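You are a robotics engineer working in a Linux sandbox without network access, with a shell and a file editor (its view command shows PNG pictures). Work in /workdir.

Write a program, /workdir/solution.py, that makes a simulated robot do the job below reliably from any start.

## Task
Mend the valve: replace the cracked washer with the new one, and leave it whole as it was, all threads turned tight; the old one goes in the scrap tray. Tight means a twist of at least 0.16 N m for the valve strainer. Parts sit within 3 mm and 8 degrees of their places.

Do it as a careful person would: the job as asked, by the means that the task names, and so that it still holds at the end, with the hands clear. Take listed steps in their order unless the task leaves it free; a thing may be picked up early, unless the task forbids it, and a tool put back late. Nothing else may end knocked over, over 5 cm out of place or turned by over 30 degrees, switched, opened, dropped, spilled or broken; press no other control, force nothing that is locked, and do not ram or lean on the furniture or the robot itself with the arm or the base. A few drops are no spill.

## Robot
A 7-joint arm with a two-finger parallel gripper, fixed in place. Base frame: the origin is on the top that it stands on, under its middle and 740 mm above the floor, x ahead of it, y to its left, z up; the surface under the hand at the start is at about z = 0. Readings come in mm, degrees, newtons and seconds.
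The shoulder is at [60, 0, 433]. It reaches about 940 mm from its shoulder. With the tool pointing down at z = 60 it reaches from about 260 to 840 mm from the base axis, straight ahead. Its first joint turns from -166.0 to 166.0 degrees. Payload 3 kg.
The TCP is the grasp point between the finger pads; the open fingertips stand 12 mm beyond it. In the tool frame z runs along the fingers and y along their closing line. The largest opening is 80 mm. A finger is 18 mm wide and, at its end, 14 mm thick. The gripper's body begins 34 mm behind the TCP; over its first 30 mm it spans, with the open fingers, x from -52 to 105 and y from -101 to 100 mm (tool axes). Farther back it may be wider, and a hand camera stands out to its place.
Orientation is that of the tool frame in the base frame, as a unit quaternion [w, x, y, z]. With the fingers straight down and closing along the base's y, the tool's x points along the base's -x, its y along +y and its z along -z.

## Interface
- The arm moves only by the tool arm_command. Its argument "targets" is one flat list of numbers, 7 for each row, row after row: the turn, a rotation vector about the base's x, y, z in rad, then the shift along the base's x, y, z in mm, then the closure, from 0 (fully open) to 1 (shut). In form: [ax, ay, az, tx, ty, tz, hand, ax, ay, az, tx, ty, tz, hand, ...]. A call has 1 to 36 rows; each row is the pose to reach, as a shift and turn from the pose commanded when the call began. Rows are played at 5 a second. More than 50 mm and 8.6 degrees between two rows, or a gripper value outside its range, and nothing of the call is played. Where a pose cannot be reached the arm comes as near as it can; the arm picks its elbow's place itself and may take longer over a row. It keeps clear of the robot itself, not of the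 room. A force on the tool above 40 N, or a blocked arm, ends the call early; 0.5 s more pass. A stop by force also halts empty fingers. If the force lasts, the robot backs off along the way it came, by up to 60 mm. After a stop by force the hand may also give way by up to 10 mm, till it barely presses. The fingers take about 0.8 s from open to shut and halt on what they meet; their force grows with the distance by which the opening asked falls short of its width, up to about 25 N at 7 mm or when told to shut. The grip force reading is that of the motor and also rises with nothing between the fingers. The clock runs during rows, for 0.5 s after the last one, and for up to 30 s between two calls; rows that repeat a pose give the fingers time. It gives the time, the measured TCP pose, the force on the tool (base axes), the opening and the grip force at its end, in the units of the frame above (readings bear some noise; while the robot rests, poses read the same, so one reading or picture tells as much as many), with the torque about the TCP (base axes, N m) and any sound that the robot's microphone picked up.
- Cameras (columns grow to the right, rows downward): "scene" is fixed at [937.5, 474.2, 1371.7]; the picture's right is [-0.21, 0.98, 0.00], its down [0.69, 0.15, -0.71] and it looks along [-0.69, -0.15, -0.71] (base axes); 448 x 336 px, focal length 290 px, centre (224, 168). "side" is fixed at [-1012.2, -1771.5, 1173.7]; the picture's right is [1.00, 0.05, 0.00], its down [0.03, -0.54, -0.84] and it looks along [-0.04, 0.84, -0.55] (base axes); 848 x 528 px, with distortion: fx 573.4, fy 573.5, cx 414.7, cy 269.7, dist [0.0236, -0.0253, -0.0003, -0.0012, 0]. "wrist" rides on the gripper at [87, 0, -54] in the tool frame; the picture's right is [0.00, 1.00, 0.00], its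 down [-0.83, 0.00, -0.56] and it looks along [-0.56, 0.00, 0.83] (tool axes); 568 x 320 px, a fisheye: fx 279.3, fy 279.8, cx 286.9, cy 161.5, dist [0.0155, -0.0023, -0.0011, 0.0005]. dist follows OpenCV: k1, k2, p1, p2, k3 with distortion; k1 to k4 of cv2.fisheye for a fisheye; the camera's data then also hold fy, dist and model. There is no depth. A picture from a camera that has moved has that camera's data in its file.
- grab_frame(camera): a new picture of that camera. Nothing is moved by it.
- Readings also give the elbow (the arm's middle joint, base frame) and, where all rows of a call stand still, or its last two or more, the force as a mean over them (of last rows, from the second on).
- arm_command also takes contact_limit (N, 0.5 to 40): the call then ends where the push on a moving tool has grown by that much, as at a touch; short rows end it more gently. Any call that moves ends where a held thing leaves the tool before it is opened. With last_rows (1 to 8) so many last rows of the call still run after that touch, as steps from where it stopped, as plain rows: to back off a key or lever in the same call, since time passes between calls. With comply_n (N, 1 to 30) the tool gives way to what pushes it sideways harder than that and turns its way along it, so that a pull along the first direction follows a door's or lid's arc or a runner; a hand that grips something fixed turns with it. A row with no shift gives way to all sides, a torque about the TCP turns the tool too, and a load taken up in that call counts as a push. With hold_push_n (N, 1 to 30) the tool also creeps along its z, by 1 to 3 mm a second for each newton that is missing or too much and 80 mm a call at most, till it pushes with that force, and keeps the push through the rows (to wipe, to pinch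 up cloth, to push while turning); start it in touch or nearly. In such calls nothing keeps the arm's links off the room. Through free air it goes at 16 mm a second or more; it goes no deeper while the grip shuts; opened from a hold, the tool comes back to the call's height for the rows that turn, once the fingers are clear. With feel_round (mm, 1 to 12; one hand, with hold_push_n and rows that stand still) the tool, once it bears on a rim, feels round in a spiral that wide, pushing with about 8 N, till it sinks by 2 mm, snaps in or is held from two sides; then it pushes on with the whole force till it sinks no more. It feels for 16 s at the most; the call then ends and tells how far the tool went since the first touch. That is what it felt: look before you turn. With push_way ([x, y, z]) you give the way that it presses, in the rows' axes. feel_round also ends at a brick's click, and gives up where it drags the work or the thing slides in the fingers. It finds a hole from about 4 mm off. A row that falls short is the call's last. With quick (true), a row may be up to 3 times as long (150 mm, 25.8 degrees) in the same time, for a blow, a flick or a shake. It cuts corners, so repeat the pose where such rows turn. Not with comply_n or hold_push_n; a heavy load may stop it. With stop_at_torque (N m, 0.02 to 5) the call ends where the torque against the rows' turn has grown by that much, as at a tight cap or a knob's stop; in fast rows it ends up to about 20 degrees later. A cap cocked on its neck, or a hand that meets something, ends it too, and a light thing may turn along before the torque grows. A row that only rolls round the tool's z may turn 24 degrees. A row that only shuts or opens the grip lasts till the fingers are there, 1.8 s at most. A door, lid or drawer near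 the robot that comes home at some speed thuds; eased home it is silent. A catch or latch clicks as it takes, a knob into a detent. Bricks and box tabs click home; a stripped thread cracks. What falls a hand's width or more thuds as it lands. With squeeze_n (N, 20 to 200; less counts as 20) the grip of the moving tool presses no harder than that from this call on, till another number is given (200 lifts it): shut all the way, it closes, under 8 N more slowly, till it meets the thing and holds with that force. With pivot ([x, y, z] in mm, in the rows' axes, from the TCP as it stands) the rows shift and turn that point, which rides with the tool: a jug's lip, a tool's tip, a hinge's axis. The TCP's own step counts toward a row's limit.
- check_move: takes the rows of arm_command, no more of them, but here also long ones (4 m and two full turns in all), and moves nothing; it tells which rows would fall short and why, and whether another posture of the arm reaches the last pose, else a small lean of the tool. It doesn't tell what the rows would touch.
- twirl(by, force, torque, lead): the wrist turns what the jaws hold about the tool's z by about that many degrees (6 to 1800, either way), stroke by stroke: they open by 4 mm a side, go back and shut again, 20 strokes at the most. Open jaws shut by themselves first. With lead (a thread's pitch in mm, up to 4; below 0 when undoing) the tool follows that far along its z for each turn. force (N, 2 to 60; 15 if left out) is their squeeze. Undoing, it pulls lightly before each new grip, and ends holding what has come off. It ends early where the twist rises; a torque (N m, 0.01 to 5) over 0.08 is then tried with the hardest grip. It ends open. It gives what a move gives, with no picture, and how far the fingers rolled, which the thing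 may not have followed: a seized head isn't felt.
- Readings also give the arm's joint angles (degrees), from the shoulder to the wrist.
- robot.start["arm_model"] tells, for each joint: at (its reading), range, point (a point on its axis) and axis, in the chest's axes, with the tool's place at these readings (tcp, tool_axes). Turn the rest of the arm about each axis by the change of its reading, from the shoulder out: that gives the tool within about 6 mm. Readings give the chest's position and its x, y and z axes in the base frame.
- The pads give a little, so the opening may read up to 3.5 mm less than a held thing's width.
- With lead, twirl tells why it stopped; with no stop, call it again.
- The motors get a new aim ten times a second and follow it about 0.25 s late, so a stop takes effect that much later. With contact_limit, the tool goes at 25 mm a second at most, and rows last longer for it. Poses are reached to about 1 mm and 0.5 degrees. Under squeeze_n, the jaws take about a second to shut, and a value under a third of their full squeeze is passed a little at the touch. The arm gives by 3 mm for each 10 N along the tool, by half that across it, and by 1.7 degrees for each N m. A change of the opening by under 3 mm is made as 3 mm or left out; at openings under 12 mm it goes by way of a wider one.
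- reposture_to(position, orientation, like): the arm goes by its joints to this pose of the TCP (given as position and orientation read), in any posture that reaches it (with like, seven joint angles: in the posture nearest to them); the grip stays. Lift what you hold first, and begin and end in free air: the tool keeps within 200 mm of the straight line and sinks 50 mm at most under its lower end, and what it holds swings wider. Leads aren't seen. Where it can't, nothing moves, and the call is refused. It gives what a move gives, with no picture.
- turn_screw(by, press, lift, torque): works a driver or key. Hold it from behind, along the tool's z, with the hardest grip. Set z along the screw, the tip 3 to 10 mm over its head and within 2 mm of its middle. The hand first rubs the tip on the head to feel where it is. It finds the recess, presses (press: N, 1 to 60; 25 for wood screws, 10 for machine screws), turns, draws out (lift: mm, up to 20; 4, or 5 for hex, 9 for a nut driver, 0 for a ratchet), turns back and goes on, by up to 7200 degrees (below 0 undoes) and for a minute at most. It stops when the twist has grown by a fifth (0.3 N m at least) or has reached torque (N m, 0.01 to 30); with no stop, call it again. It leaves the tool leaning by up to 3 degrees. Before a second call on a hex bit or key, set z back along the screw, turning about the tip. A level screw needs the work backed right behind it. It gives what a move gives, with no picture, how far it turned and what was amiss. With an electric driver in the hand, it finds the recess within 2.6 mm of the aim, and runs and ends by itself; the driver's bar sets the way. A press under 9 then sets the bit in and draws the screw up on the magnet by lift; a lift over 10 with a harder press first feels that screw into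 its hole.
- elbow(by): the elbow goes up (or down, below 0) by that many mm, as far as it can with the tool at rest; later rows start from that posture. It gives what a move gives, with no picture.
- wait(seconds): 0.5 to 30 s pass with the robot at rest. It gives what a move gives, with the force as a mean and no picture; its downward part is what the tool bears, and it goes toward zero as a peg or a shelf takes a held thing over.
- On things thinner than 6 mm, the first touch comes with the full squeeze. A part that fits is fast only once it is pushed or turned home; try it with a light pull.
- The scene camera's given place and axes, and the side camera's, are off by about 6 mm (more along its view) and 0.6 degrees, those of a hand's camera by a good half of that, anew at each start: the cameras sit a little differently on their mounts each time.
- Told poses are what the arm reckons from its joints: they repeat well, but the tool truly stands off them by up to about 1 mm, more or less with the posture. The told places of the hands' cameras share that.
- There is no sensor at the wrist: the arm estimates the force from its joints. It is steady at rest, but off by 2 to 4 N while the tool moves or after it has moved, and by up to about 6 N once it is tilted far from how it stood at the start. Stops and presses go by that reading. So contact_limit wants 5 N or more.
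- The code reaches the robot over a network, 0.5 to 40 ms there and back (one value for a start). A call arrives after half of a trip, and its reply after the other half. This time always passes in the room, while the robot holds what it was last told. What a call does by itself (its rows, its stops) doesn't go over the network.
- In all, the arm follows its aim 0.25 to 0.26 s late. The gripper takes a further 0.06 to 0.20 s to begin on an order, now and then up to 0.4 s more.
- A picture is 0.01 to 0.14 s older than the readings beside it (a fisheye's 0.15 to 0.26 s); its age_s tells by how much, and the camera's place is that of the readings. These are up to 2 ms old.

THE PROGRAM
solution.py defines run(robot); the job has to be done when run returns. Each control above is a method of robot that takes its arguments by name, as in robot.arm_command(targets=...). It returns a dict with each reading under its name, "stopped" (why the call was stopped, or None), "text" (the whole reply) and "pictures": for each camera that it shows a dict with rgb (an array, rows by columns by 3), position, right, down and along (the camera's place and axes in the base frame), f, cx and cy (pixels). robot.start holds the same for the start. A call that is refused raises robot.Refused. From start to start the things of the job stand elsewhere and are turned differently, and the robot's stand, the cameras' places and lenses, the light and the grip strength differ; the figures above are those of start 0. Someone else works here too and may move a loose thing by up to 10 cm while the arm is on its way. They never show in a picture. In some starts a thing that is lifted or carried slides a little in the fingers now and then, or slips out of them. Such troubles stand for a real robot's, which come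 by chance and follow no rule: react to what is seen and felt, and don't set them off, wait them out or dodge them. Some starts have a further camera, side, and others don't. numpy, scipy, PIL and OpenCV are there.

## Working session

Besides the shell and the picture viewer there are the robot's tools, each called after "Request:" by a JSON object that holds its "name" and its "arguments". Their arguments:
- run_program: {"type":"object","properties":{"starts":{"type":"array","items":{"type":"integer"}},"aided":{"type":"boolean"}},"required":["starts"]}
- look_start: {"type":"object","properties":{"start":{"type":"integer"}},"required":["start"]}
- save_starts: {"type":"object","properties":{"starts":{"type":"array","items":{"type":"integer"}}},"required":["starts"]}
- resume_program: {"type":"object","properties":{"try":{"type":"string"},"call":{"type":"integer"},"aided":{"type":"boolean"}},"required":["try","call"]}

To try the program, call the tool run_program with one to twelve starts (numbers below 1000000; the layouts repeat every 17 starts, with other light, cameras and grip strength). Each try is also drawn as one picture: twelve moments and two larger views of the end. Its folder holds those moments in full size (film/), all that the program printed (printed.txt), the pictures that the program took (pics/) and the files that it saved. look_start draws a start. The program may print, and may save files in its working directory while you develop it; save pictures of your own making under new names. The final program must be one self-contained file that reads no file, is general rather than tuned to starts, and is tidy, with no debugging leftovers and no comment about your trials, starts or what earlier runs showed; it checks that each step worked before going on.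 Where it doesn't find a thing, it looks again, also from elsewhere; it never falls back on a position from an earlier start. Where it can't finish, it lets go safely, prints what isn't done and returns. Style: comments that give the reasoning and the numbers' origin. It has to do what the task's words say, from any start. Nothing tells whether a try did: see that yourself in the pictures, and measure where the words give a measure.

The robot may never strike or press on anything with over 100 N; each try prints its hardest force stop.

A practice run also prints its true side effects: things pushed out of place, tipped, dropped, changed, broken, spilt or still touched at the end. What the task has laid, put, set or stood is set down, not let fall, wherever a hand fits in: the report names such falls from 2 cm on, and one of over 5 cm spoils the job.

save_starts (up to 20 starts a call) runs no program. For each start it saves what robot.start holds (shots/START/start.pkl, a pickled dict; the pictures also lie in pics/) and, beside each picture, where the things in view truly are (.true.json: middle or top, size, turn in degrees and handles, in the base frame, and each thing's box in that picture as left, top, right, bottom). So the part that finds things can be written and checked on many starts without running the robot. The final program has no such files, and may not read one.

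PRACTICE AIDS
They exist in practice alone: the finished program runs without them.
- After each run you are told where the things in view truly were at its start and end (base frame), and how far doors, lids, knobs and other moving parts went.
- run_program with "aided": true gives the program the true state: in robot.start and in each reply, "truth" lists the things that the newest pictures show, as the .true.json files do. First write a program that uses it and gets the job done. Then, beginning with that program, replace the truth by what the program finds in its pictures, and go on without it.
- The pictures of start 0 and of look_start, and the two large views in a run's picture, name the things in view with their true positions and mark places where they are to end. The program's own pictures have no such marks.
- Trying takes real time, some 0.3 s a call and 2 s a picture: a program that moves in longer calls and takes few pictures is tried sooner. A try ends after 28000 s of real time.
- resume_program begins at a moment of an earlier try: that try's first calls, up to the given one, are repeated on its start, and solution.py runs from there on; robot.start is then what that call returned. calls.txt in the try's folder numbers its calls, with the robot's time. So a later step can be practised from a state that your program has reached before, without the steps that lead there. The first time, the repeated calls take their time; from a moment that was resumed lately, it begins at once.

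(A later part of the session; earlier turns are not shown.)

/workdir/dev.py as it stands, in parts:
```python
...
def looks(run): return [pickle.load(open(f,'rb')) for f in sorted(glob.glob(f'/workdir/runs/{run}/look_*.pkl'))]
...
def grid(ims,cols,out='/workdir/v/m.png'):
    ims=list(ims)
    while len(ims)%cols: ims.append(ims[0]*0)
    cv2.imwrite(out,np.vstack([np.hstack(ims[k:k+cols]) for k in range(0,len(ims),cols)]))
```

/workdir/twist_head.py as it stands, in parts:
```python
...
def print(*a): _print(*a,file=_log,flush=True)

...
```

```bash
cd /workdir && ls -la . src runs
```

```text
.:
total 104
drwxr-xr-x  8 agent agent 4096 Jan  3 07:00 .
drwxr-xr-x 22 root  root  4096 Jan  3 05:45 ..
-rw-r--r--  1 agent agent 9806 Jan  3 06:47 aided.py
-rw-r--r--  1 agent agent 3281 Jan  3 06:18 base_explore.py
-rw-r--r--  1 agent agent 1832 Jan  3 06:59 dev.py
-rw-r--r--  1 agent agent 1130 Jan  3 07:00 errs.pkl
-rw-r--r--  1 agent agent 1342 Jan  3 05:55 lib.py
-rw-r--r--  1 agent agent 1037 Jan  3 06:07 mont.py
drwxr-xr-x  2 agent agent 4096 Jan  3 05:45 pics
drwxr-xr-x 23 agent agent 4096 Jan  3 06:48 runs
drwxr-xr-x 19 agent agent 4096 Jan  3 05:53 shots
-rw-r--r--  1 agent agent  112 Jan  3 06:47 showlog.sh
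-rw-r--r--  1 agent agent 9806 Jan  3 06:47 solution.py
drwxr-xr-x  2 agent agent 4096 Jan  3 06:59 src
drwxr-xr-x  3 agent agent 4096 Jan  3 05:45 start0
-rw-r--r--  1 agent agent 1154 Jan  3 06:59 t1.py
-rw-r--r--  1 agent agent 1554 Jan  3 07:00 t2.py
-rw-r--r--  1 agent agent  387 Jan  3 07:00 t3.py
-rw-r--r--  1 agent agent 4166 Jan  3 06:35 twist_head.py
drwxr-xr-x  2 agent agent 4096 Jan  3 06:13 v

runs:
total 92
drwxr-xr-x 23 agent agent 4096 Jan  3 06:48 .
drwxr-xr-x  8 agent agent 4096 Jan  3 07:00 ..
drwxr-xr-x  4 agent agent 4096 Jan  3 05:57 002_start4
drwxr-xr-x  4 agent agent 4096 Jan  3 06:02 003_start4
drwxr-xr-x  4 agent agent 4096 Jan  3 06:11 004_start4
drwxr-xr-x  4 agent agent 4096 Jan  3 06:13 005_start4
drwxr-xr-x  4 agent agent 4096 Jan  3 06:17 006_start4
drwxr-xr-x  4 agent agent 4096 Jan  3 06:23 007_start0
drwxr-xr-x  4 agent agent 4096 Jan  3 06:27 007_start1
drwxr-xr-x  4 agent agent 4096 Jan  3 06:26 007_start2
drwxr-xr-x  4 agent agent 4096 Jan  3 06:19 007_start3
drwxr-xr-x  4 agent agent 4096 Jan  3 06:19 007_start5
drwxr-xr-x  4 agent agent 4096 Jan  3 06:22 007_start6
drwxr-xr-x  4 agent agent 4096 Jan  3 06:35 008_start4
drwxr-xr-x  4 agent agent 4096 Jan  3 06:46 009_start4
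drwxr-xr-x  4 agent agent 4096 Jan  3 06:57 010_start0
drwxr-xr-x  4 agent agent 4096 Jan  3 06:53 010_start1
drwxr-xr-x  4 agent agent 4096 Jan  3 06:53 010_start2
drwxr-xr-x  4 agent agent 4096 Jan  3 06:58 010_start3
drwxr-xr-x  4 agent agent 4096 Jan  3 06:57 010_start4
drwxr-xr-x  4 agent agent 4096 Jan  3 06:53 010_start5
drwxr-xr-x  4 agent agent 4096 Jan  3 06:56 010_start6
drwxr-xr-x  4 agent agent 4096 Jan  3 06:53 010_start7

src:
total 20
drwxr-xr-x 2 agent agent  4096 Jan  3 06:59 .
drwxr-xr-x 8 agent agent  4096 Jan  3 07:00 ..
-rw-r--r-- 1 agent agent 10809 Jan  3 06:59 a_vision.py
```

```bash
cd /workdir && cat src/a_vision.py && cat dev.py && cat t2.py
```

```text
import cv2
import numpy as np
from scipy.spatial.transform import Rotation

UP = np.array([0.0, 0.0, 1.0])


def heading(degrees):
    return np.array([np.cos(np.radians(degrees)), np.sin(np.radians(degrees)), 0.0])


def at(point, z):
    return np.array([point[0], point[1], z], float)


def unit(vectors):
    return vectors / (np.linalg.norm(vectors, axis=-1, keepdims=True) + 1e-12)


def frames(poses):
    """Rotation matrices of poses. A pose is [x, y, z, rotation vector]."""
    return Rotation.from_rotvec(np.array(poses)[..., 3:]).as_matrix()


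def pose_at(point, yaw=0.0):
    return np.r_[point, np.radians(yaw) * UP]


def nudged(pose, change):
    """The pose shifted and turned (about its own origin) in the outer axes."""
    turn = Rotation.from_rotvec(change[3:]) * Rotation.from_rotvec(pose[3:])
    return np.r_[pose[:3] + change[:3], turn.as_rotvec()]


class Shape:
    """Cylinders (radius, bottom, top) round the z axis, on an optional box (x, y, height)."""

    def __init__(self, cylinders=(), box=None):
        self.cylinders, self.box = list(cylinders), box

    def edges(self, eyes, spacing):
        """Points on the edges, their tangents and which of them each eye (n x 3) sees."""
        points, tangents = [], []

        def add(point, tangent):
            parts = np.broadcast_arrays(eyes[:, :1], *point, *tangent)
            points.append(np.stack(parts[1:4], -1))
            tangents.append(np.stack(parts[4:], -1))

        def spread(length):
            count = max(1, round(length / spacing))
            return (np.arange(count) + 0.5) / count

        bearing = np.arctan2(eyes[:, 1:2], eyes[:, :1])
        distance = np.hypot(eyes[:, 1:2], eyes[:, :1])
        for radius, bottom, top in self.cylinders:
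            angle = bearing + 2 * np.pi * spread(max(2 * np.pi * radius, 8 * spacing))
            for z in {bottom, top}:
                add((radius * np.cos(angle), radius * np.sin(angle), z), (-np.sin(angle), np.cos(angle), 0))
            for side in (-1, 1) if top > bottom else ():
                angle = bearing + side * np.arccos(radius / np.maximum(distance, radius))
                z = bottom + (top - bottom) * spread(top - bottom)
                add((radius * np.cos(angle), radius * np.sin(angle), z), (0, 0, 1))
        if self.box:
            # A box is dark all over, so only its outline shows: the foot of a side that
            # faces the eye, the top of one that doesn't. The rounded corners are left out.
            for x, y in ((1, 0), (-1, 0), (0, 1), (0, -1)):
                out, length = self.box[abs(y)] / 2, self.box[abs(x)] - 20
                along = length * (spread(length) - 0.5)
                z = np.where(eyes[:, :1] * x + eyes[:, 1:2] * y > out, 0, self.box[2])
                add((x * out + y * along, y * out + x * along, z), (y, x, 0))
        points, tangents = np.concatenate(points, 1), np.concatenate(tangents, 1)
        return points, tangents, ~self.hides(points, eyes[:, None])

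    def hides(self, points, eyes, margin=-0.15):
        """Whether the cylinders, grown by the margin, lie between the points and the eyes."""
        ray = eyes - points
        rise = np.where(np.abs(ray[..., 2]) < 1e-6, 1e-6, ray[..., 2])
        nearest = -(points[..., :2] * ray[..., :2]).sum(-1) / ((ray[..., :2] ** 2).sum(-1) + 1e-9)
        hidden = np.zeros(nearest.shape, bool)
        for radius, bottom, top in self.cylinders:
            if top > bottom:
                a, b = (bottom - margin - points[..., 2]) / rise, (top + margin - points[..., 2]) / rise
                enter, leave = np.maximum(np.minimum(a, b), 0), np.maximum(a, b)
                closest = points[..., :2] + np.clip(nearest, enter, leave)[..., None] * ray[..., :2]
                hidden |= (leave > enter) & ((closest ** 2).sum(-1) < (radius + margin) ** 2)
        return hidden


class View:
    """A picture of the wrist camera, with the hand's state when it was taken."""

    def __init__(self, picture, tcp, turn, gap, mount_error):
        self.picture, self.tcp, self.turn, self.gap = picture, tcp, turn, gap
        self.rgb = picture["rgb"].astype(np.float32)
        self.smooth = cv2.GaussianBlur(self.rgb, (0, 0), 0.8)
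        gx, gy = (cv2.Sobel(self.smooth, cv2.CV_32F, *order, scale=1 / 8) for order in ((1, 0), (0, 1)))
        # Edge direction as a doubled angle, so that either contrast counts. Its length
        # nears 1 well above the grain, whatever the light.
        self.floor = 1.5 + 0.02 * self.smooth.mean(-1)
        energy = (gx * gx + gy * gy).sum(-1)
        self.grain = np.dstack([(gx * gx - gy * gy).sum(-1), 2 * (gx * gy).sum(-1), energy])
        self.grain /= (energy + 3 * self.floor ** 2)[..., None]
        self.load = None
        self.mount(mount_error)

    def mount(self, error):
        """Corrects the told camera pose by a shift and a turn in the camera's own axes."""
        told = np.array([self.picture[key] for key in ("right", "down", "along")], float).T
        self.eye = self.picture["position"] + told @ error[:3]
        self.axes = told @ frames(error)

    def project(self, points):
        """Pixels of base-frame points, by OpenCV's fisheye model."""
        lens, local = self.picture, (points - self.eye) @ self.axes
        off_axis = np.hypot(local[..., 0], local[..., 1]) + 1e-9
        angle = np.arctan2(off_axis, local[..., 2])
        bent = angle * np.polyval([*lens["dist"][::-1], 1], angle * angle)
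        return local[..., :2] * (bent / off_axis)[..., None] * (lens["f"], lens["fy"]) + (lens["cx"], lens["cy"])

    def rays(self, pixels):
        lens = self.picture
        matrix = np.array([[lens["f"], 0, lens["cx"]], [0, lens["fy"], lens["cy"]], [0, 0, 1]])
        flat = cv2.fisheye.undistortPoints(np.array(pixels, float)[None], matrix, np.array(lens["dist"], float))[0]
        return unit(np.c_[flat, np.ones(len(flat))] @ self.axes.T)

    def shows(self, points, pixels):
        """Whether points are in the picture and behind neither a finger nor the held part."""
        height, width = self.rgb.shape[:2]
        seen = (np.abs(pixels - (width / 2, height / 2)) < (width / 2 - 12, height / 2 - 3)).all(-1)
        local, eye = (points - self.tcp) @ self.turn, (self.eye - self.tcp) @ self.turn
        for face in (9, -9):
            share = (eye[0] - face) / np.maximum(eye[0] - local[..., 0], 1e-6)
            y = np.abs(eye[1] + share * (local[..., 1] - eye[1])) - self.gap / 2
            z = eye[2] + share * (local[..., 2] - eye[2])
            seen &= ~((share < 1) & (z < 13) & (y > -0.5) & (y < 16 + np.maximum(-z - 4, 0)))
        if self.load:
            shape, pose = self.load
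            seen &= ~shape.hides((points - pose[:3]) @ frames(pose), (self.eye - pose[:3]) @ frames(pose), 2)
        return seen

    def outline(self, shape, poses, spacing):
        """For n poses: the shape's edge points, their pixels, normals there and visibility."""
        turns, origins = frames(poses), poses[:, None, :3]
        local, tangents, seen = shape.edges(((self.eye - origins) @ turns)[:, 0], spacing)
        points = origins + local @ turns.transpose(0, 2, 1)
        pixels = self.project(points)
        along = unit(self.project(points + 0.1 * tangents @ turns.transpose(0, 2, 1)) - pixels)
        return local, pixels, along[..., ::-1] * (1, -1), seen & self.shows(points, pixels)


def sample(image, pixels):
    """Bilinear values of an image at n x m pixels."""
    pixels = pixels.astype(np.float32)
    return cv2.remap(image, pixels[..., 0], pixels[..., 1], cv2.INTER_LINEAR, borderMode=cv2.BORDER_REPLICATE)


def match(view, shape, poses, spacing, blur=0.0):
    """How well the picture's edges run along the shape's, 0 for chance to 1, for n poses."""
    grain = cv2.GaussianBlur(view.grain, (0, 0), blur) if blur else view.grain
    scores = []
    for first in range(0, len(poses), 2000):
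        _, pixels, normals, seen = view.outline(shape, poses[first:first + 2000], spacing)
        found, (x, y) = sample(grain, pixels), np.moveaxis(normals, -1, 0)
        agreement = found[..., 0] * (x * x - y * y) + found[..., 1] * 2 * x * y
        # A shape that is mostly hidden must not win by the few points left.
        scores.append((agreement * seen).sum(1) / np.maximum(seen.sum(1), 0.35 * seen.shape[1]))
    return np.concatenate(scores)


def edge_pixels(view, pixels, normals, window):
    """The strongest near edge along each normal, to a fraction of a pixel, and its weight."""
    steps = np.arange(-window - 1, window + 1.01, 0.5)
    profile = sample(view.smooth, pixels[:, None] + steps[:, None] * normals[:, None])
    slope = np.linalg.norm(profile[:, 2:] - profile[:, :-2], axis=-1)
    before, here, after, steps = slope[:, :-2], slope[:, 1:-1], slope[:, 2:], steps[2:-2]
    clear = here ** 2 / (here ** 2 + 12 * sample(view.floor, pixels[:, None]) ** 2)
    clear *= (here >= before) & (here > after)
    best = (np.arange(len(pixels)), np.argmax(clear * here ** 0.5 * np.exp(-(steps / window) ** 2), 1))
    bend = np.maximum(2 * here[best] - before[best] - after[best], 1e-6)
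    offset = steps[best[1]] + np.clip(0.25 * (after[best] - before[best]) / bend, -0.25, 0.25)
    return pixels + offset[:, None] * normals, clear[best]


def edge_misses(view, shape, pose, spacing, window):
    """Pairs the shape's edges with the picture's; gives the weighted misses as a function of pose."""
    local, pixels, normals, seen = (part[0] for part in view.outline(shape, pose[None], spacing))
    if not seen.any():
        return lambda pose: np.zeros(0)
    local, pixels, normals = local[seen], pixels[seen], normals[seen]
    found, weight = edge_pixels(view, pixels, normals, window)
    weight = np.sqrt(weight) / (1 + ((found - pixels) ** 2).sum(1) / (0.5 * window) ** 2)
    return lambda pose: weight * ((view.project(pose[:3] + local @ frames(pose).T) - found) * normals).sum(1)


def improve(misses, values, spreads):
    """One Gauss-Newton step on the misses, each value held to 0 by its spread (0: fixed)."""
    now, free = misses(values), np.flatnonzero(spreads)
    slopes = np.array([(misses(values + 1e-3 * np.diag(spreads)[i]) - now) / 1e-3 for i in free]).T
    step = np.linalg.solve(slopes.T @ slopes + np.eye(len(free)), slopes.T @ now + values[free] / spreads[free])
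    values = values.copy()
    values[free] -= step * spreads[free]
    return values


def refine(views, shape, pose, spreads, spacing, windows=(5, 4, 3, 2, 1.5, 1.5)):
    change = np.zeros(6)
    for window in windows:
        parts = [edge_misses(view, shape, nudged(pose, change), spacing, window) for view in views]
        change = improve(lambda c: np.concatenate([part(nudged(pose, c)) for part in parts]), change, np.array(spreads, float))
    return nudged(pose, change)
import pickle,glob,numpy as np,cv2,time
for f in sorted(glob.glob('/workdir/src/[ab]_*.py')): exec(open(f).read())
np.set_printoptions(precision=2,suppress=True,linewidth=170)
_s=pickle.load(open('/workdir/shots/0/start.pkl','rb')); _p=_s['pictures']['wrist']
_R=Rotation.from_quat(np.roll(_s['orientation'],-1)).as_matrix()
_A=np.array([_p[k] for k in('right','down','along')]).T
TOOL_IN_CAM=_A.T@_R; TCP_IN_CAM=_A.T@(np.array(_s['position'])-_p['position'])
def looks(run): return [pickle.load(open(f,'rb')) for f in sorted(glob.glob(f'/workdir/runs/{run}/look_*.pkl'))]
def view_of(l,err=np.zeros(6)):
    p=l['pic']; A=np.array([p[k] for k in('right','down','along')]).T
    return View(p,p['position']+A@TCP_IN_CAM,A@TOOL_IN_CAM,l['read']['finger_gap'],err)
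def tpose(l,name,z=None):
    t=l['truth'][name]; return pose_at(at(t.get('centre',t.get('top')),t['foot_top_z'][0] if z is None else z),t['yaw'])
def draw(v,items,scale=3,crop=None,size=None,spacing=2,gamma=.7):
    im=(255*(v.rgb[:,:,::-1]/255)**gamma).astype(np.uint8); pts=[]
    for sh,po in items:
        _,px,_,seen=v.outline(sh,po[None],spacing); pts.append(px[0][seen[0]])
    pts=np.concatenate(pts) if pts else np.zeros((0,2))
    if size:
        c=(pts.min(0)+pts.max(0))/2 if len(pts) else np.array([284,160]); crop=(int(c[0]-size[0]/2),int(c[1]-size[1]/2),*size)
    x,y,w,h=crop or (0,0,568,320)
    im=cv2.warpAffine(im,np.array([[scale,0,-x*scale],[0,scale,-y*scale]],float),(int(w*scale),int(h*scale)),flags=cv2.INTER_CUBIC)
    for q in pts: cv2.circle(im,tuple(int(round(k*16)) for k in (q-(x,y))*scale),14,(0,255,0),-1,cv2.LINE_AA,4)
    return im
def grid(ims,cols,out='/workdir/v/m.png'):
    ims=list(ims)
    while len(ims)%cols: ims.append(ims[0]*0)
    cv2.imwrite(out,np.vstack([np.hstack(ims[k:k+cols]) for k in range(0,len(ims),cols)]))
from dev import *
import sys
def cal(L,S,x=None,wins=(10,8,6,4,3,2,2,1.5,1.5)):
    ls=[]; seen=set()
    for l in L:
        if l['tag'] in S and l['tag'] not in seen: ls.append(l); seen.add(l['tag'])
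    vs=[view_of(l) for l in ls]; p0=tpose(ls[0],'foot valve')
    x=np.zeros(12) if x is None else x; sp=np.array([5,5,0,0,0,.1, 2,2,2,.006,.006,.006])
    for v in vs: v.mount(x[6:])
    for w in wins:
        parts=[edge_misses(v,S[l['tag']],nudged(p0,x[:6]),3,w) for v,l in zip(vs,ls)]
        def f(x):
            for v in vs: v.mount(x[6:])
            return np.concatenate([p(nudged(p0,x[:6])) for p in parts])*3
        x=improve(f,x,sp); r=f(x)
    return x,r.std()/3,np.mean([match(v,S[l['tag']],nudged(p0,x[:6])[None],3)[0] for v,l in zip(vs,ls)])
def shapes(r=23,h=14,d=0):
    B=(120+d,100+d,h)
    STR=Shape([(26,58,128),(r,131,131)],B)
    S={k:STR for k in('over','cal0','cal1','pre valve strainer')}
    S['pre valve poppet']=Shape([(16.5,76,85),(17.5,85,89),(8,89,101),(3,101,125)],B)
    S['pre cracked washer']=Shape([(16.5,76,85),(3,85,125)],B)
    return S
if __name__=='__main__':
    LL=[looks(f'010_start{s}')[:30] for s in range(8)]
    X=[cal(L,shapes())[0] for L in LL]
    for kw in [dict(h=h) for h in (10,11,12,13,14,15,16)]+[dict(r=r) for r in (22,22.5,23.5)]:
        o=[cal(L,shapes(**kw),x,(4,3,2,2,1.5)) for L,x in zip(LL[:4],X)]
        print(kw,np.mean([a[1] for a in o]).round(3),np.mean([a[2] for a in o]).round(3))
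    for x in X: print(x[:2],x[6:9],np.degrees(x[9:]))
    pickle.dump(X,open('errs.pkl','wb'))
```

```bash
cd /workdir && cat aided.py
```

```text
import numpy as np, cv2, pickle
from scipy.spatial.transform import Rotation
_log=open('log.txt','a')
def log(*a): print(*a,file=_log,flush=True)
UP=np.array([0,0,1.]); FLAT=np.array([1.,1,0]); SHOULDER=np.array([60.,0,433])
def heading(d): return np.array([np.cos(np.radians(d)),np.sin(np.radians(d)),0])
def azimuth(p): return np.degrees(np.arctan2(p[1]-SHOULDER[1],p[0]-SHOULDER[0]))
def at(p,z): return np.array([p[0],p[1],z],float)
def orientation(p,yaw,pitch=0):
    R=Rotation.from_euler('ZY',[yaw,180+pitch],degrees=True); out=heading(azimuth(p))
    for lean in range(0,45):
        L=Rotation.from_rotvec(np.radians(lean)*np.cross(UP,out))
        z=(L*R).apply(UP); o=out-z*(out@z); o/=np.linalg.norm(o)
        if np.linalg.norm(p-207*z-88*o-SHOULDER)>222: break
    return L*R
class Hand:
    def __init__(s,robot):
        s.robot=robot; s.truth={}; s.n=0; s.closure=0; s.yaw=0; s.pitch=0; s.take(robot.start,'start'); s.sync()
    def take(s,r,what):
        s.r=r
        for t in r.get('truth',[]) or []: s.truth[t['name']]=t
        extra=[l for l in r['text'].split('\n') if l.split(':')[0] not in ('time','position','orientation','ft_force','torque','finger_gap','grip_force','joint angles','elbow','chest position','chest axes',"joints allow a turn about the tool's z of",'mean force','stops so far')]
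        if what: log(what,'t',r['time'],'p',r['position'],'F',r['ft_force'],'Tz',r['torque'][2],'gap',r['finger_gap'],r['grip_force'],'j',r['joint angles'],[e[:150] for e in extra] or '')
        return r
    @property
    def p(s): return np.array(s.r['position'],float)
    def sync(s):
        s.aim=s.p; s.turn=Rotation.from_quat(np.roll(s.r['orientation'],-1)); y=s.turn.apply([0,1,0])
        s.yaw=s.wrap(np.degrees(np.arctan2(-y[0],y[1])),s.aim)
    def wrap(s,yaw,p): return azimuth(p)+(yaw-azimuth(p)+135)%360-135
    def move(s,p=None,yaw=None,pitch=0,step=35,swing=7,**kw):
        p=s.aim if p is None else np.array(p,float); yaw=s.yaw if yaw is None else s.wrap(yaw,p)
        n=int(max(1,np.ceil(np.linalg.norm(p-s.aim)/step)))
        while True:
            f=np.arange(1,n+1)/n
            P=s.aim+f[:,None]*(p-s.aim)
            R=[orientation(q,s.yaw+k*(yaw-s.yaw),s.pitch+k*(pitch-s.pitch)) for q,k in zip(P,f)]
            w=max(np.degrees((b*a.inv()).magnitude()) for a,b in zip([s.turn]+R,R))
            if w<=swing or n>150: break
            n=int(np.ceil(n*w/swing))
        for k in range(0,n,36):
            rows=[[*(r*s.turn.inv()).as_rotvec(),*(q-s.aim),s.closure] for q,r in zip(P[k:k+36],R[k:k+36])]
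            r=s.take(s.robot.arm_command(targets=np.ravel(rows).tolist(),**kw),f'move {np.round(p,1)} {yaw:.0f}')
            if r['stopped'] or 'out of reach' in r['text']:
                if 'force on the tool changed' in (r['stopped'] or '') and abs(yaw-s.yaw)<1:
                    d=p-s.aim; s.aim=s.aim+d*((s.p-s.aim)@d)/(d@d)
                    if (s.turn*Rotation.from_quat(np.roll(r['orientation'],-1)).inv()).magnitude()>.015: s.sync()
                else: s.sync()
                return False
            s.aim,s.turn=P[k:k+36][-1],R[k:k+36][-1]
        s.yaw,s.pitch=yaw,pitch
        return True
    def grip(s,gap):
        s.closure=1-gap/80
        return s.take(s.robot.arm_command(targets=[0,0,0,0,0,0,s.closure]*2),f'grip {gap}')
    def look(s,tag):
        s.take(s.robot.wait(seconds=.5),'')
        r=s.robot.grab_frame(camera='wrist'); log('LOOK',s.n,tag)
        for t in r.get('truth',[]) or []:
            s.truth[t['name']]=t
            if t['name'] in H or t['name'] in('foot valve','scrap tray inside','valve parts dish'): log('   T',t['name'],t.get('centre',t.get('top')),t.get('yaw'),t.get('tilt'))
        pickle.dump(dict(tag=tag,pic=r['pictures']['wrist'],truth=dict(s.truth),seen=[t['name'] for t in r.get('truth',[])],read={k:v for k,v in s.r.items() if k not in('pictures','truth')}),open(f'look_{s.n:03d}.pkl','wb')); s.n+=1
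H={'valve strainer':73,'valve spring':25,'valve poppet':16,'cracked washer':9,'new washer':9}
W={'valve strainer':52,'valve spring':14,'valve poppet':16,'cracked washer':33,'new washer':33}
G={'valve strainer':55,'valve spring':18,'valve poppet':17.5,'cracked washer':16,'new washer':15}
SEAT={'valve strainer':58,'valve spring':101,'valve poppet':85,'new washer':76,'cracked washer':76}
class Lost(Exception): pass
class Stop(Exception): pass
def run(robot):
    try: job(robot)
    except Stop as e: log('STOP',e); print('STOP',e)
def job(robot):
    a=Hand(robot)
    a.move(at(a.aim,430))
    az=np.clip(azimuth(a.aim),-70,70)
    for k,z in enumerate((az,az-np.sign(az)*30)):
        a.move(at(SHOULDER+370*heading(z),450),z,12); a.look(f'survey{k}')
    xy=lambda name:np.array(a.truth[name].get('centre',a.truth[name].get('top')))*FLAT
    V=lambda:xy('foot valve')
    d=xy('scrap tray inside')-xy('new washer'); yaw=np.degrees(np.arctan2(d[1],d[0]))+90
    n=heading(yaw); u=heading(yaw-90)
    a.move(at(V()-80*n,340),yaw,12); a.look('over')
    y0=np.clip(a.wrap(yaw,V())-azimuth(V()),-25,120)+azimuth(V())
    a.move(at(V(),200),y0-60); a.look('cal0')
    a.move(at(V(),200),y0+60); a.look('cal1')
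    def spot(r,rad,others):
        c=[V()+q*heading(yaw+180+k) for k in range(-80,81,10) for q in r]
        return max(c,key=lambda p:min(min(np.linalg.norm(p-o)-m-rad for o,m in others),np.linalg.norm(p-SHOULDER*FLAT)-300,690-np.linalg.norm(p),190+(p-V())@n,30))
    others=[(xy('scrap tray inside'),80),(xy('new washer'),100)]
    park={}
    park['valve strainer']=spot((180,210),40,others); others.append((park['valve strainer'],120))
    park['valve spring']=spot((130,160),25,others); others.append((park['valve spring'],30))
    park['valve poppet']=spot((130,160),25,others)
    def held(name):
        if abs(a.r['finger_gap']-W[name])>3.6 or 'left the tool' in (a.r['stopped'] or ''):
            log('LOST',name); print('LOST',name,a.r['time'],a.r['position']); raise Lost()
    def travel(p,z):
        top=max(a.aim[2],z,150); y=max(a.wrap(yaw,p),azimuth(p)-90)
        ok=(a.aim[2]>top-1 or a.move(at(a.aim,top))) and a.move(at(p,top),y) and (z>top-1 or a.move(at(p,z)))
        if not ok and 'left the tool' not in (a.r['stopped'] or ''): raise Stop('travel')
    def pick(name):
        onstem=name not in placed and name!='new washer'
        for k in range(3):
            p=V() if onstem else xy(name); foot=SEAT[name] if onstem else a.truth[name]['foot_top_z'][0]
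            travel(p,150 if onstem else foot+H[name]+40); a.look('pre '+name)
            q=V() if onstem else xy(name)
            if np.linalg.norm(q-p)<5: break
            log('MOVED',name); print('MOVED',name,a.r['time'],q-p)
        if not onstem and 15<a.truth[name]['tilt']<(165 if 'washer' in name else 190): raise Stop(f"{name} lies {a.truth[name]['centre']} {a.truth[name]['tilt']}")
        a.grip(min(80,W[name]+20))
        a.move(at(q,foot+G[name]+6)); a.move(at(q,foot+G[name]),step=3,contact_limit=8)
        if name=='valve strainer' and onstem:
            for k in range(10):
                a.move(yaw=azimuth(q)-50,swing=20); a.grip(0)
                a.move(a.aim+UP*210/180,azimuth(q)+160)
                c=a.aim.copy()
                if k>3 and a.move(c+12*UP,step=2,contact_limit=8): break
                if k>3: a.move(c)
                a.grip(70)
        else: a.grip(0)
        held(name); a.look('got '+name)
        a.move(at(a.aim,(145 if onstem else 25)+G[name]),contact_limit=12); held(name); a.look('lifted '+name)
    def put(name,p,floor):
        travel(p,floor+G[name]+30); held(name); a.look('low '+name)
        if floor and np.linalg.norm(xy('scrap tray inside')-p)>5:
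            print('MOVED tray',a.r['time']); p=xy('scrap tray inside'); travel(p,floor+G[name]+30); held(name)
        a.move(at(p,floor+G[name]-5),step=3,contact_limit=5)
        a.grip(min(80,W[name]+20)); a.move(a.aim+45*UP); a.look('put '+name); placed.add(name)
    def fit(name):
        z=145+G[name]
        travel(V(),z); held(name); a.look('hover '+name)
        a.move(at(V(),131+G[name])); held(name)
        if name=='valve strainer':
            a.move(at(V(),62+G[name]),step=3,contact_limit=5); a.look('seated '+name); q=V()
            for k in range(10):
                if not a.move(a.aim-UP*1.2,azimuth(q)-80,stop_at_torque=.35): break
                a.grip(70); a.move(at(q,62+G[name]),azimuth(q)+130); a.grip(0)
            a.grip(70); a.move(at(q,58+G[name]),azimuth(q)+60)
            r=a.take(robot.twirl(by=500, force=20, lead=2, torque=.3), 'twirl'); a.sync()
        else:
            if not a.move(at(V(),118+G[name]),step=1.5,contact_limit=5):
                a.take(robot.arm_command(targets=[0,0,0,0,0,0,1]*3,hold_push_n=4,feel_round=3),'feel'); a.sync(); a.look('felt '+name)
            a.move(at(a.aim,max(92,SEAT[name]+G[name])),step=3,contact_limit=8); a.look('seated '+name)
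        a.grip(min(80,W[name]+20)); a.move(at(a.aim,160)); travel(V(),160); a.look('done '+name); placed.discard(name)
    placed=set()
    for name,to in (('valve strainer',0),('valve spring',0),('valve poppet',0),('cracked washer',1),('new washer',2),('valve poppet',2),('valve spring',2),('valve strainer',2)):
        for k in range(3):
            log('=====',name,to)
            try:
                pick(name)
                if to==0: put(name,park[name],0)
                elif to==1: put(name,xy('scrap tray inside'),4)
                else: fit(name)
                break
            except Lost:
                a.grip(min(80,W[name]+25)); a.look('lost '+name); a.move(at(a.aim,260)); a.take(robot.wait(seconds=3),''); a.look('lost2 '+name)
                t=a.truth.get(name,{}); print('  now',t.get('centre'),t.get('tilt'))
                if t and np.linalg.norm(xy(name)-V())>10: placed.add(name)
        else: raise Stop('3 losses')
```

```bash
cd /workdir && cat > t4.py <<'E'
from dev import *
ims=[]
for s in range(8):
    L=looks(f'010_start{s}')[:3]
    for l in L: ims.append(l['pic']['rgb'][:,:,::-1])
grid(ims[:12],3,'v/m.png'); grid(ims[12:],3,'v/m2.png')
L=looks('010_start0')
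print([ (i,l['tag']) for i,l in enumerate(L)])
print(L[5]['truth'])
E
python t4.py
```

```text
[(0, 'survey0'), (1, 'survey1'), (2, 'over'), (3, 'cal0'), (4, 'cal1'), (5, 'pre valve strainer'), (6, 'got valve strainer'), (7, 'lifted valve strainer'), (8, 'low valve strainer'), (9, 'put valve strainer'), (10, 'pre valve spring'), (11, 'got valve spring'), (12, 'lifted valve spring'), (13, 'low valve spring'), (14, 'put valve spring'), (15, 'pre valve poppet'), (16, 'got valve poppet'), (17, 'lifted valve poppet'), (18, 'low valve poppet'), (19, 'put valve poppet'), (20, 'pre cracked washer'), (21, 'got cracked washer'), (22, 'lifted cracked washer'), (23, 'low cracked washer'), (24, 'put cracked washer'), (25, 'pre new washer'), (26, 'lost new washer'), (27, 'lost2 new washer'), (28, 'pre new washer'), (29, 'got new washer'), (30, 'lifted new washer'), (31, 'hover new washer'), (32, 'seated new washer'), (33, 'done new washer'), (34, 'pre valve poppet'), (35, 'got valve poppet'), (36, 'lifted valve poppet'), (37, 'hover valve poppet'), (38, 'seated valve poppet'), (39, 'done valve poppet'), (40, 'pre valve spring'), (41, 'got valve spring'), (42, 'lifted valve spring'), (43, 'hover valve spring'), (44, 'felt valve spring'), (45, 'seated valve spring'), (46, 'done valve spring'), (47, 'pre valve strainer'), (48, 'got valve strainer'), (49, 'lifted valve strainer'), (50, 'hover valve strainer'), (51, 'seated valve strainer'), (52, 'done valve strainer')]
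{'foot valve': {'name': 'foot valve', 'centre': [176.0, 492.0, 63.0], 'size': [120.0, 100.0, 125.0], 'yaw': 13.0, 'tilt': 0, 'foot_top_z': [0.0, 125.0]}, 'new washer': {'name': 'new washer', 'centre': [49.0, 372.0, 9.0], 'size': [33.0, 33.0, 9.0], 'yaw': -35.0, 'tilt': 0, 'foot_top_z': [4.0, 13.0]}, 'valve strainer': {'name': 'valve strainer', 'centre': [176.0, 492.0, 95.0], 'size': [52.0, 52.0, 73.0], 'yaw': 13.0, 'tilt': 0, 'foot_top_z': [58.0, 131.0]}, 'scrap tray inside': {'name': 'scrap tray inside', 'top': [292.0, 625.0, 4.0], 'size': [100.0, 100.0], 'yaw': 18.0}, 'foot valve leaflet': {'name': 'foot valve leaflet', 'centre': [12.0, 622.0, 133.0], 'size': [420.0, 193.0, 265.0], 'yaw': 43.0, 'tilt': 0, 'foot_top_z': [0.0, 265.0]}, 'valve parts dish': {'name': 'valve parts dish', 'centre': [49.0, 372.0, 5.0], 'size': [140.0, 130.0, 10.0], 'yaw': 55.0, 'tilt': 0, 'foot_top_z': [0.0, 10.0]}, 'yellow fish t-shirt': {'name': 'yellow fish t-shirt', 'centre': [-250.0, 352.0, 32.0], 'corners': [[-215.0, 455.0, 11.0], [-360.0, 382.0, 7.0], [-244.0, 232.0, 3.0], [-159.0, 334.0, 3.0]], 'top_z': 103.0, 'own_corners': [[-232.0, 346.0, 21.0], [-242.0, 364.0, 1.0], [-306.0, 323.0, 1.0], [-193.0, 443.0, 8.0]], 'lies_open': 0.19, 'neck': [-291.0, 399.0, 1.0]}, 'scrap tray': {'name': 'scrap tray', 'centre': [292.0, 625.0, 13.0], 'size': [110.0, 110.0, 25.0], 'yaw': 18.0, 'tilt': 0, 'foot_top_z': [0.0, 25.0]}}
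```

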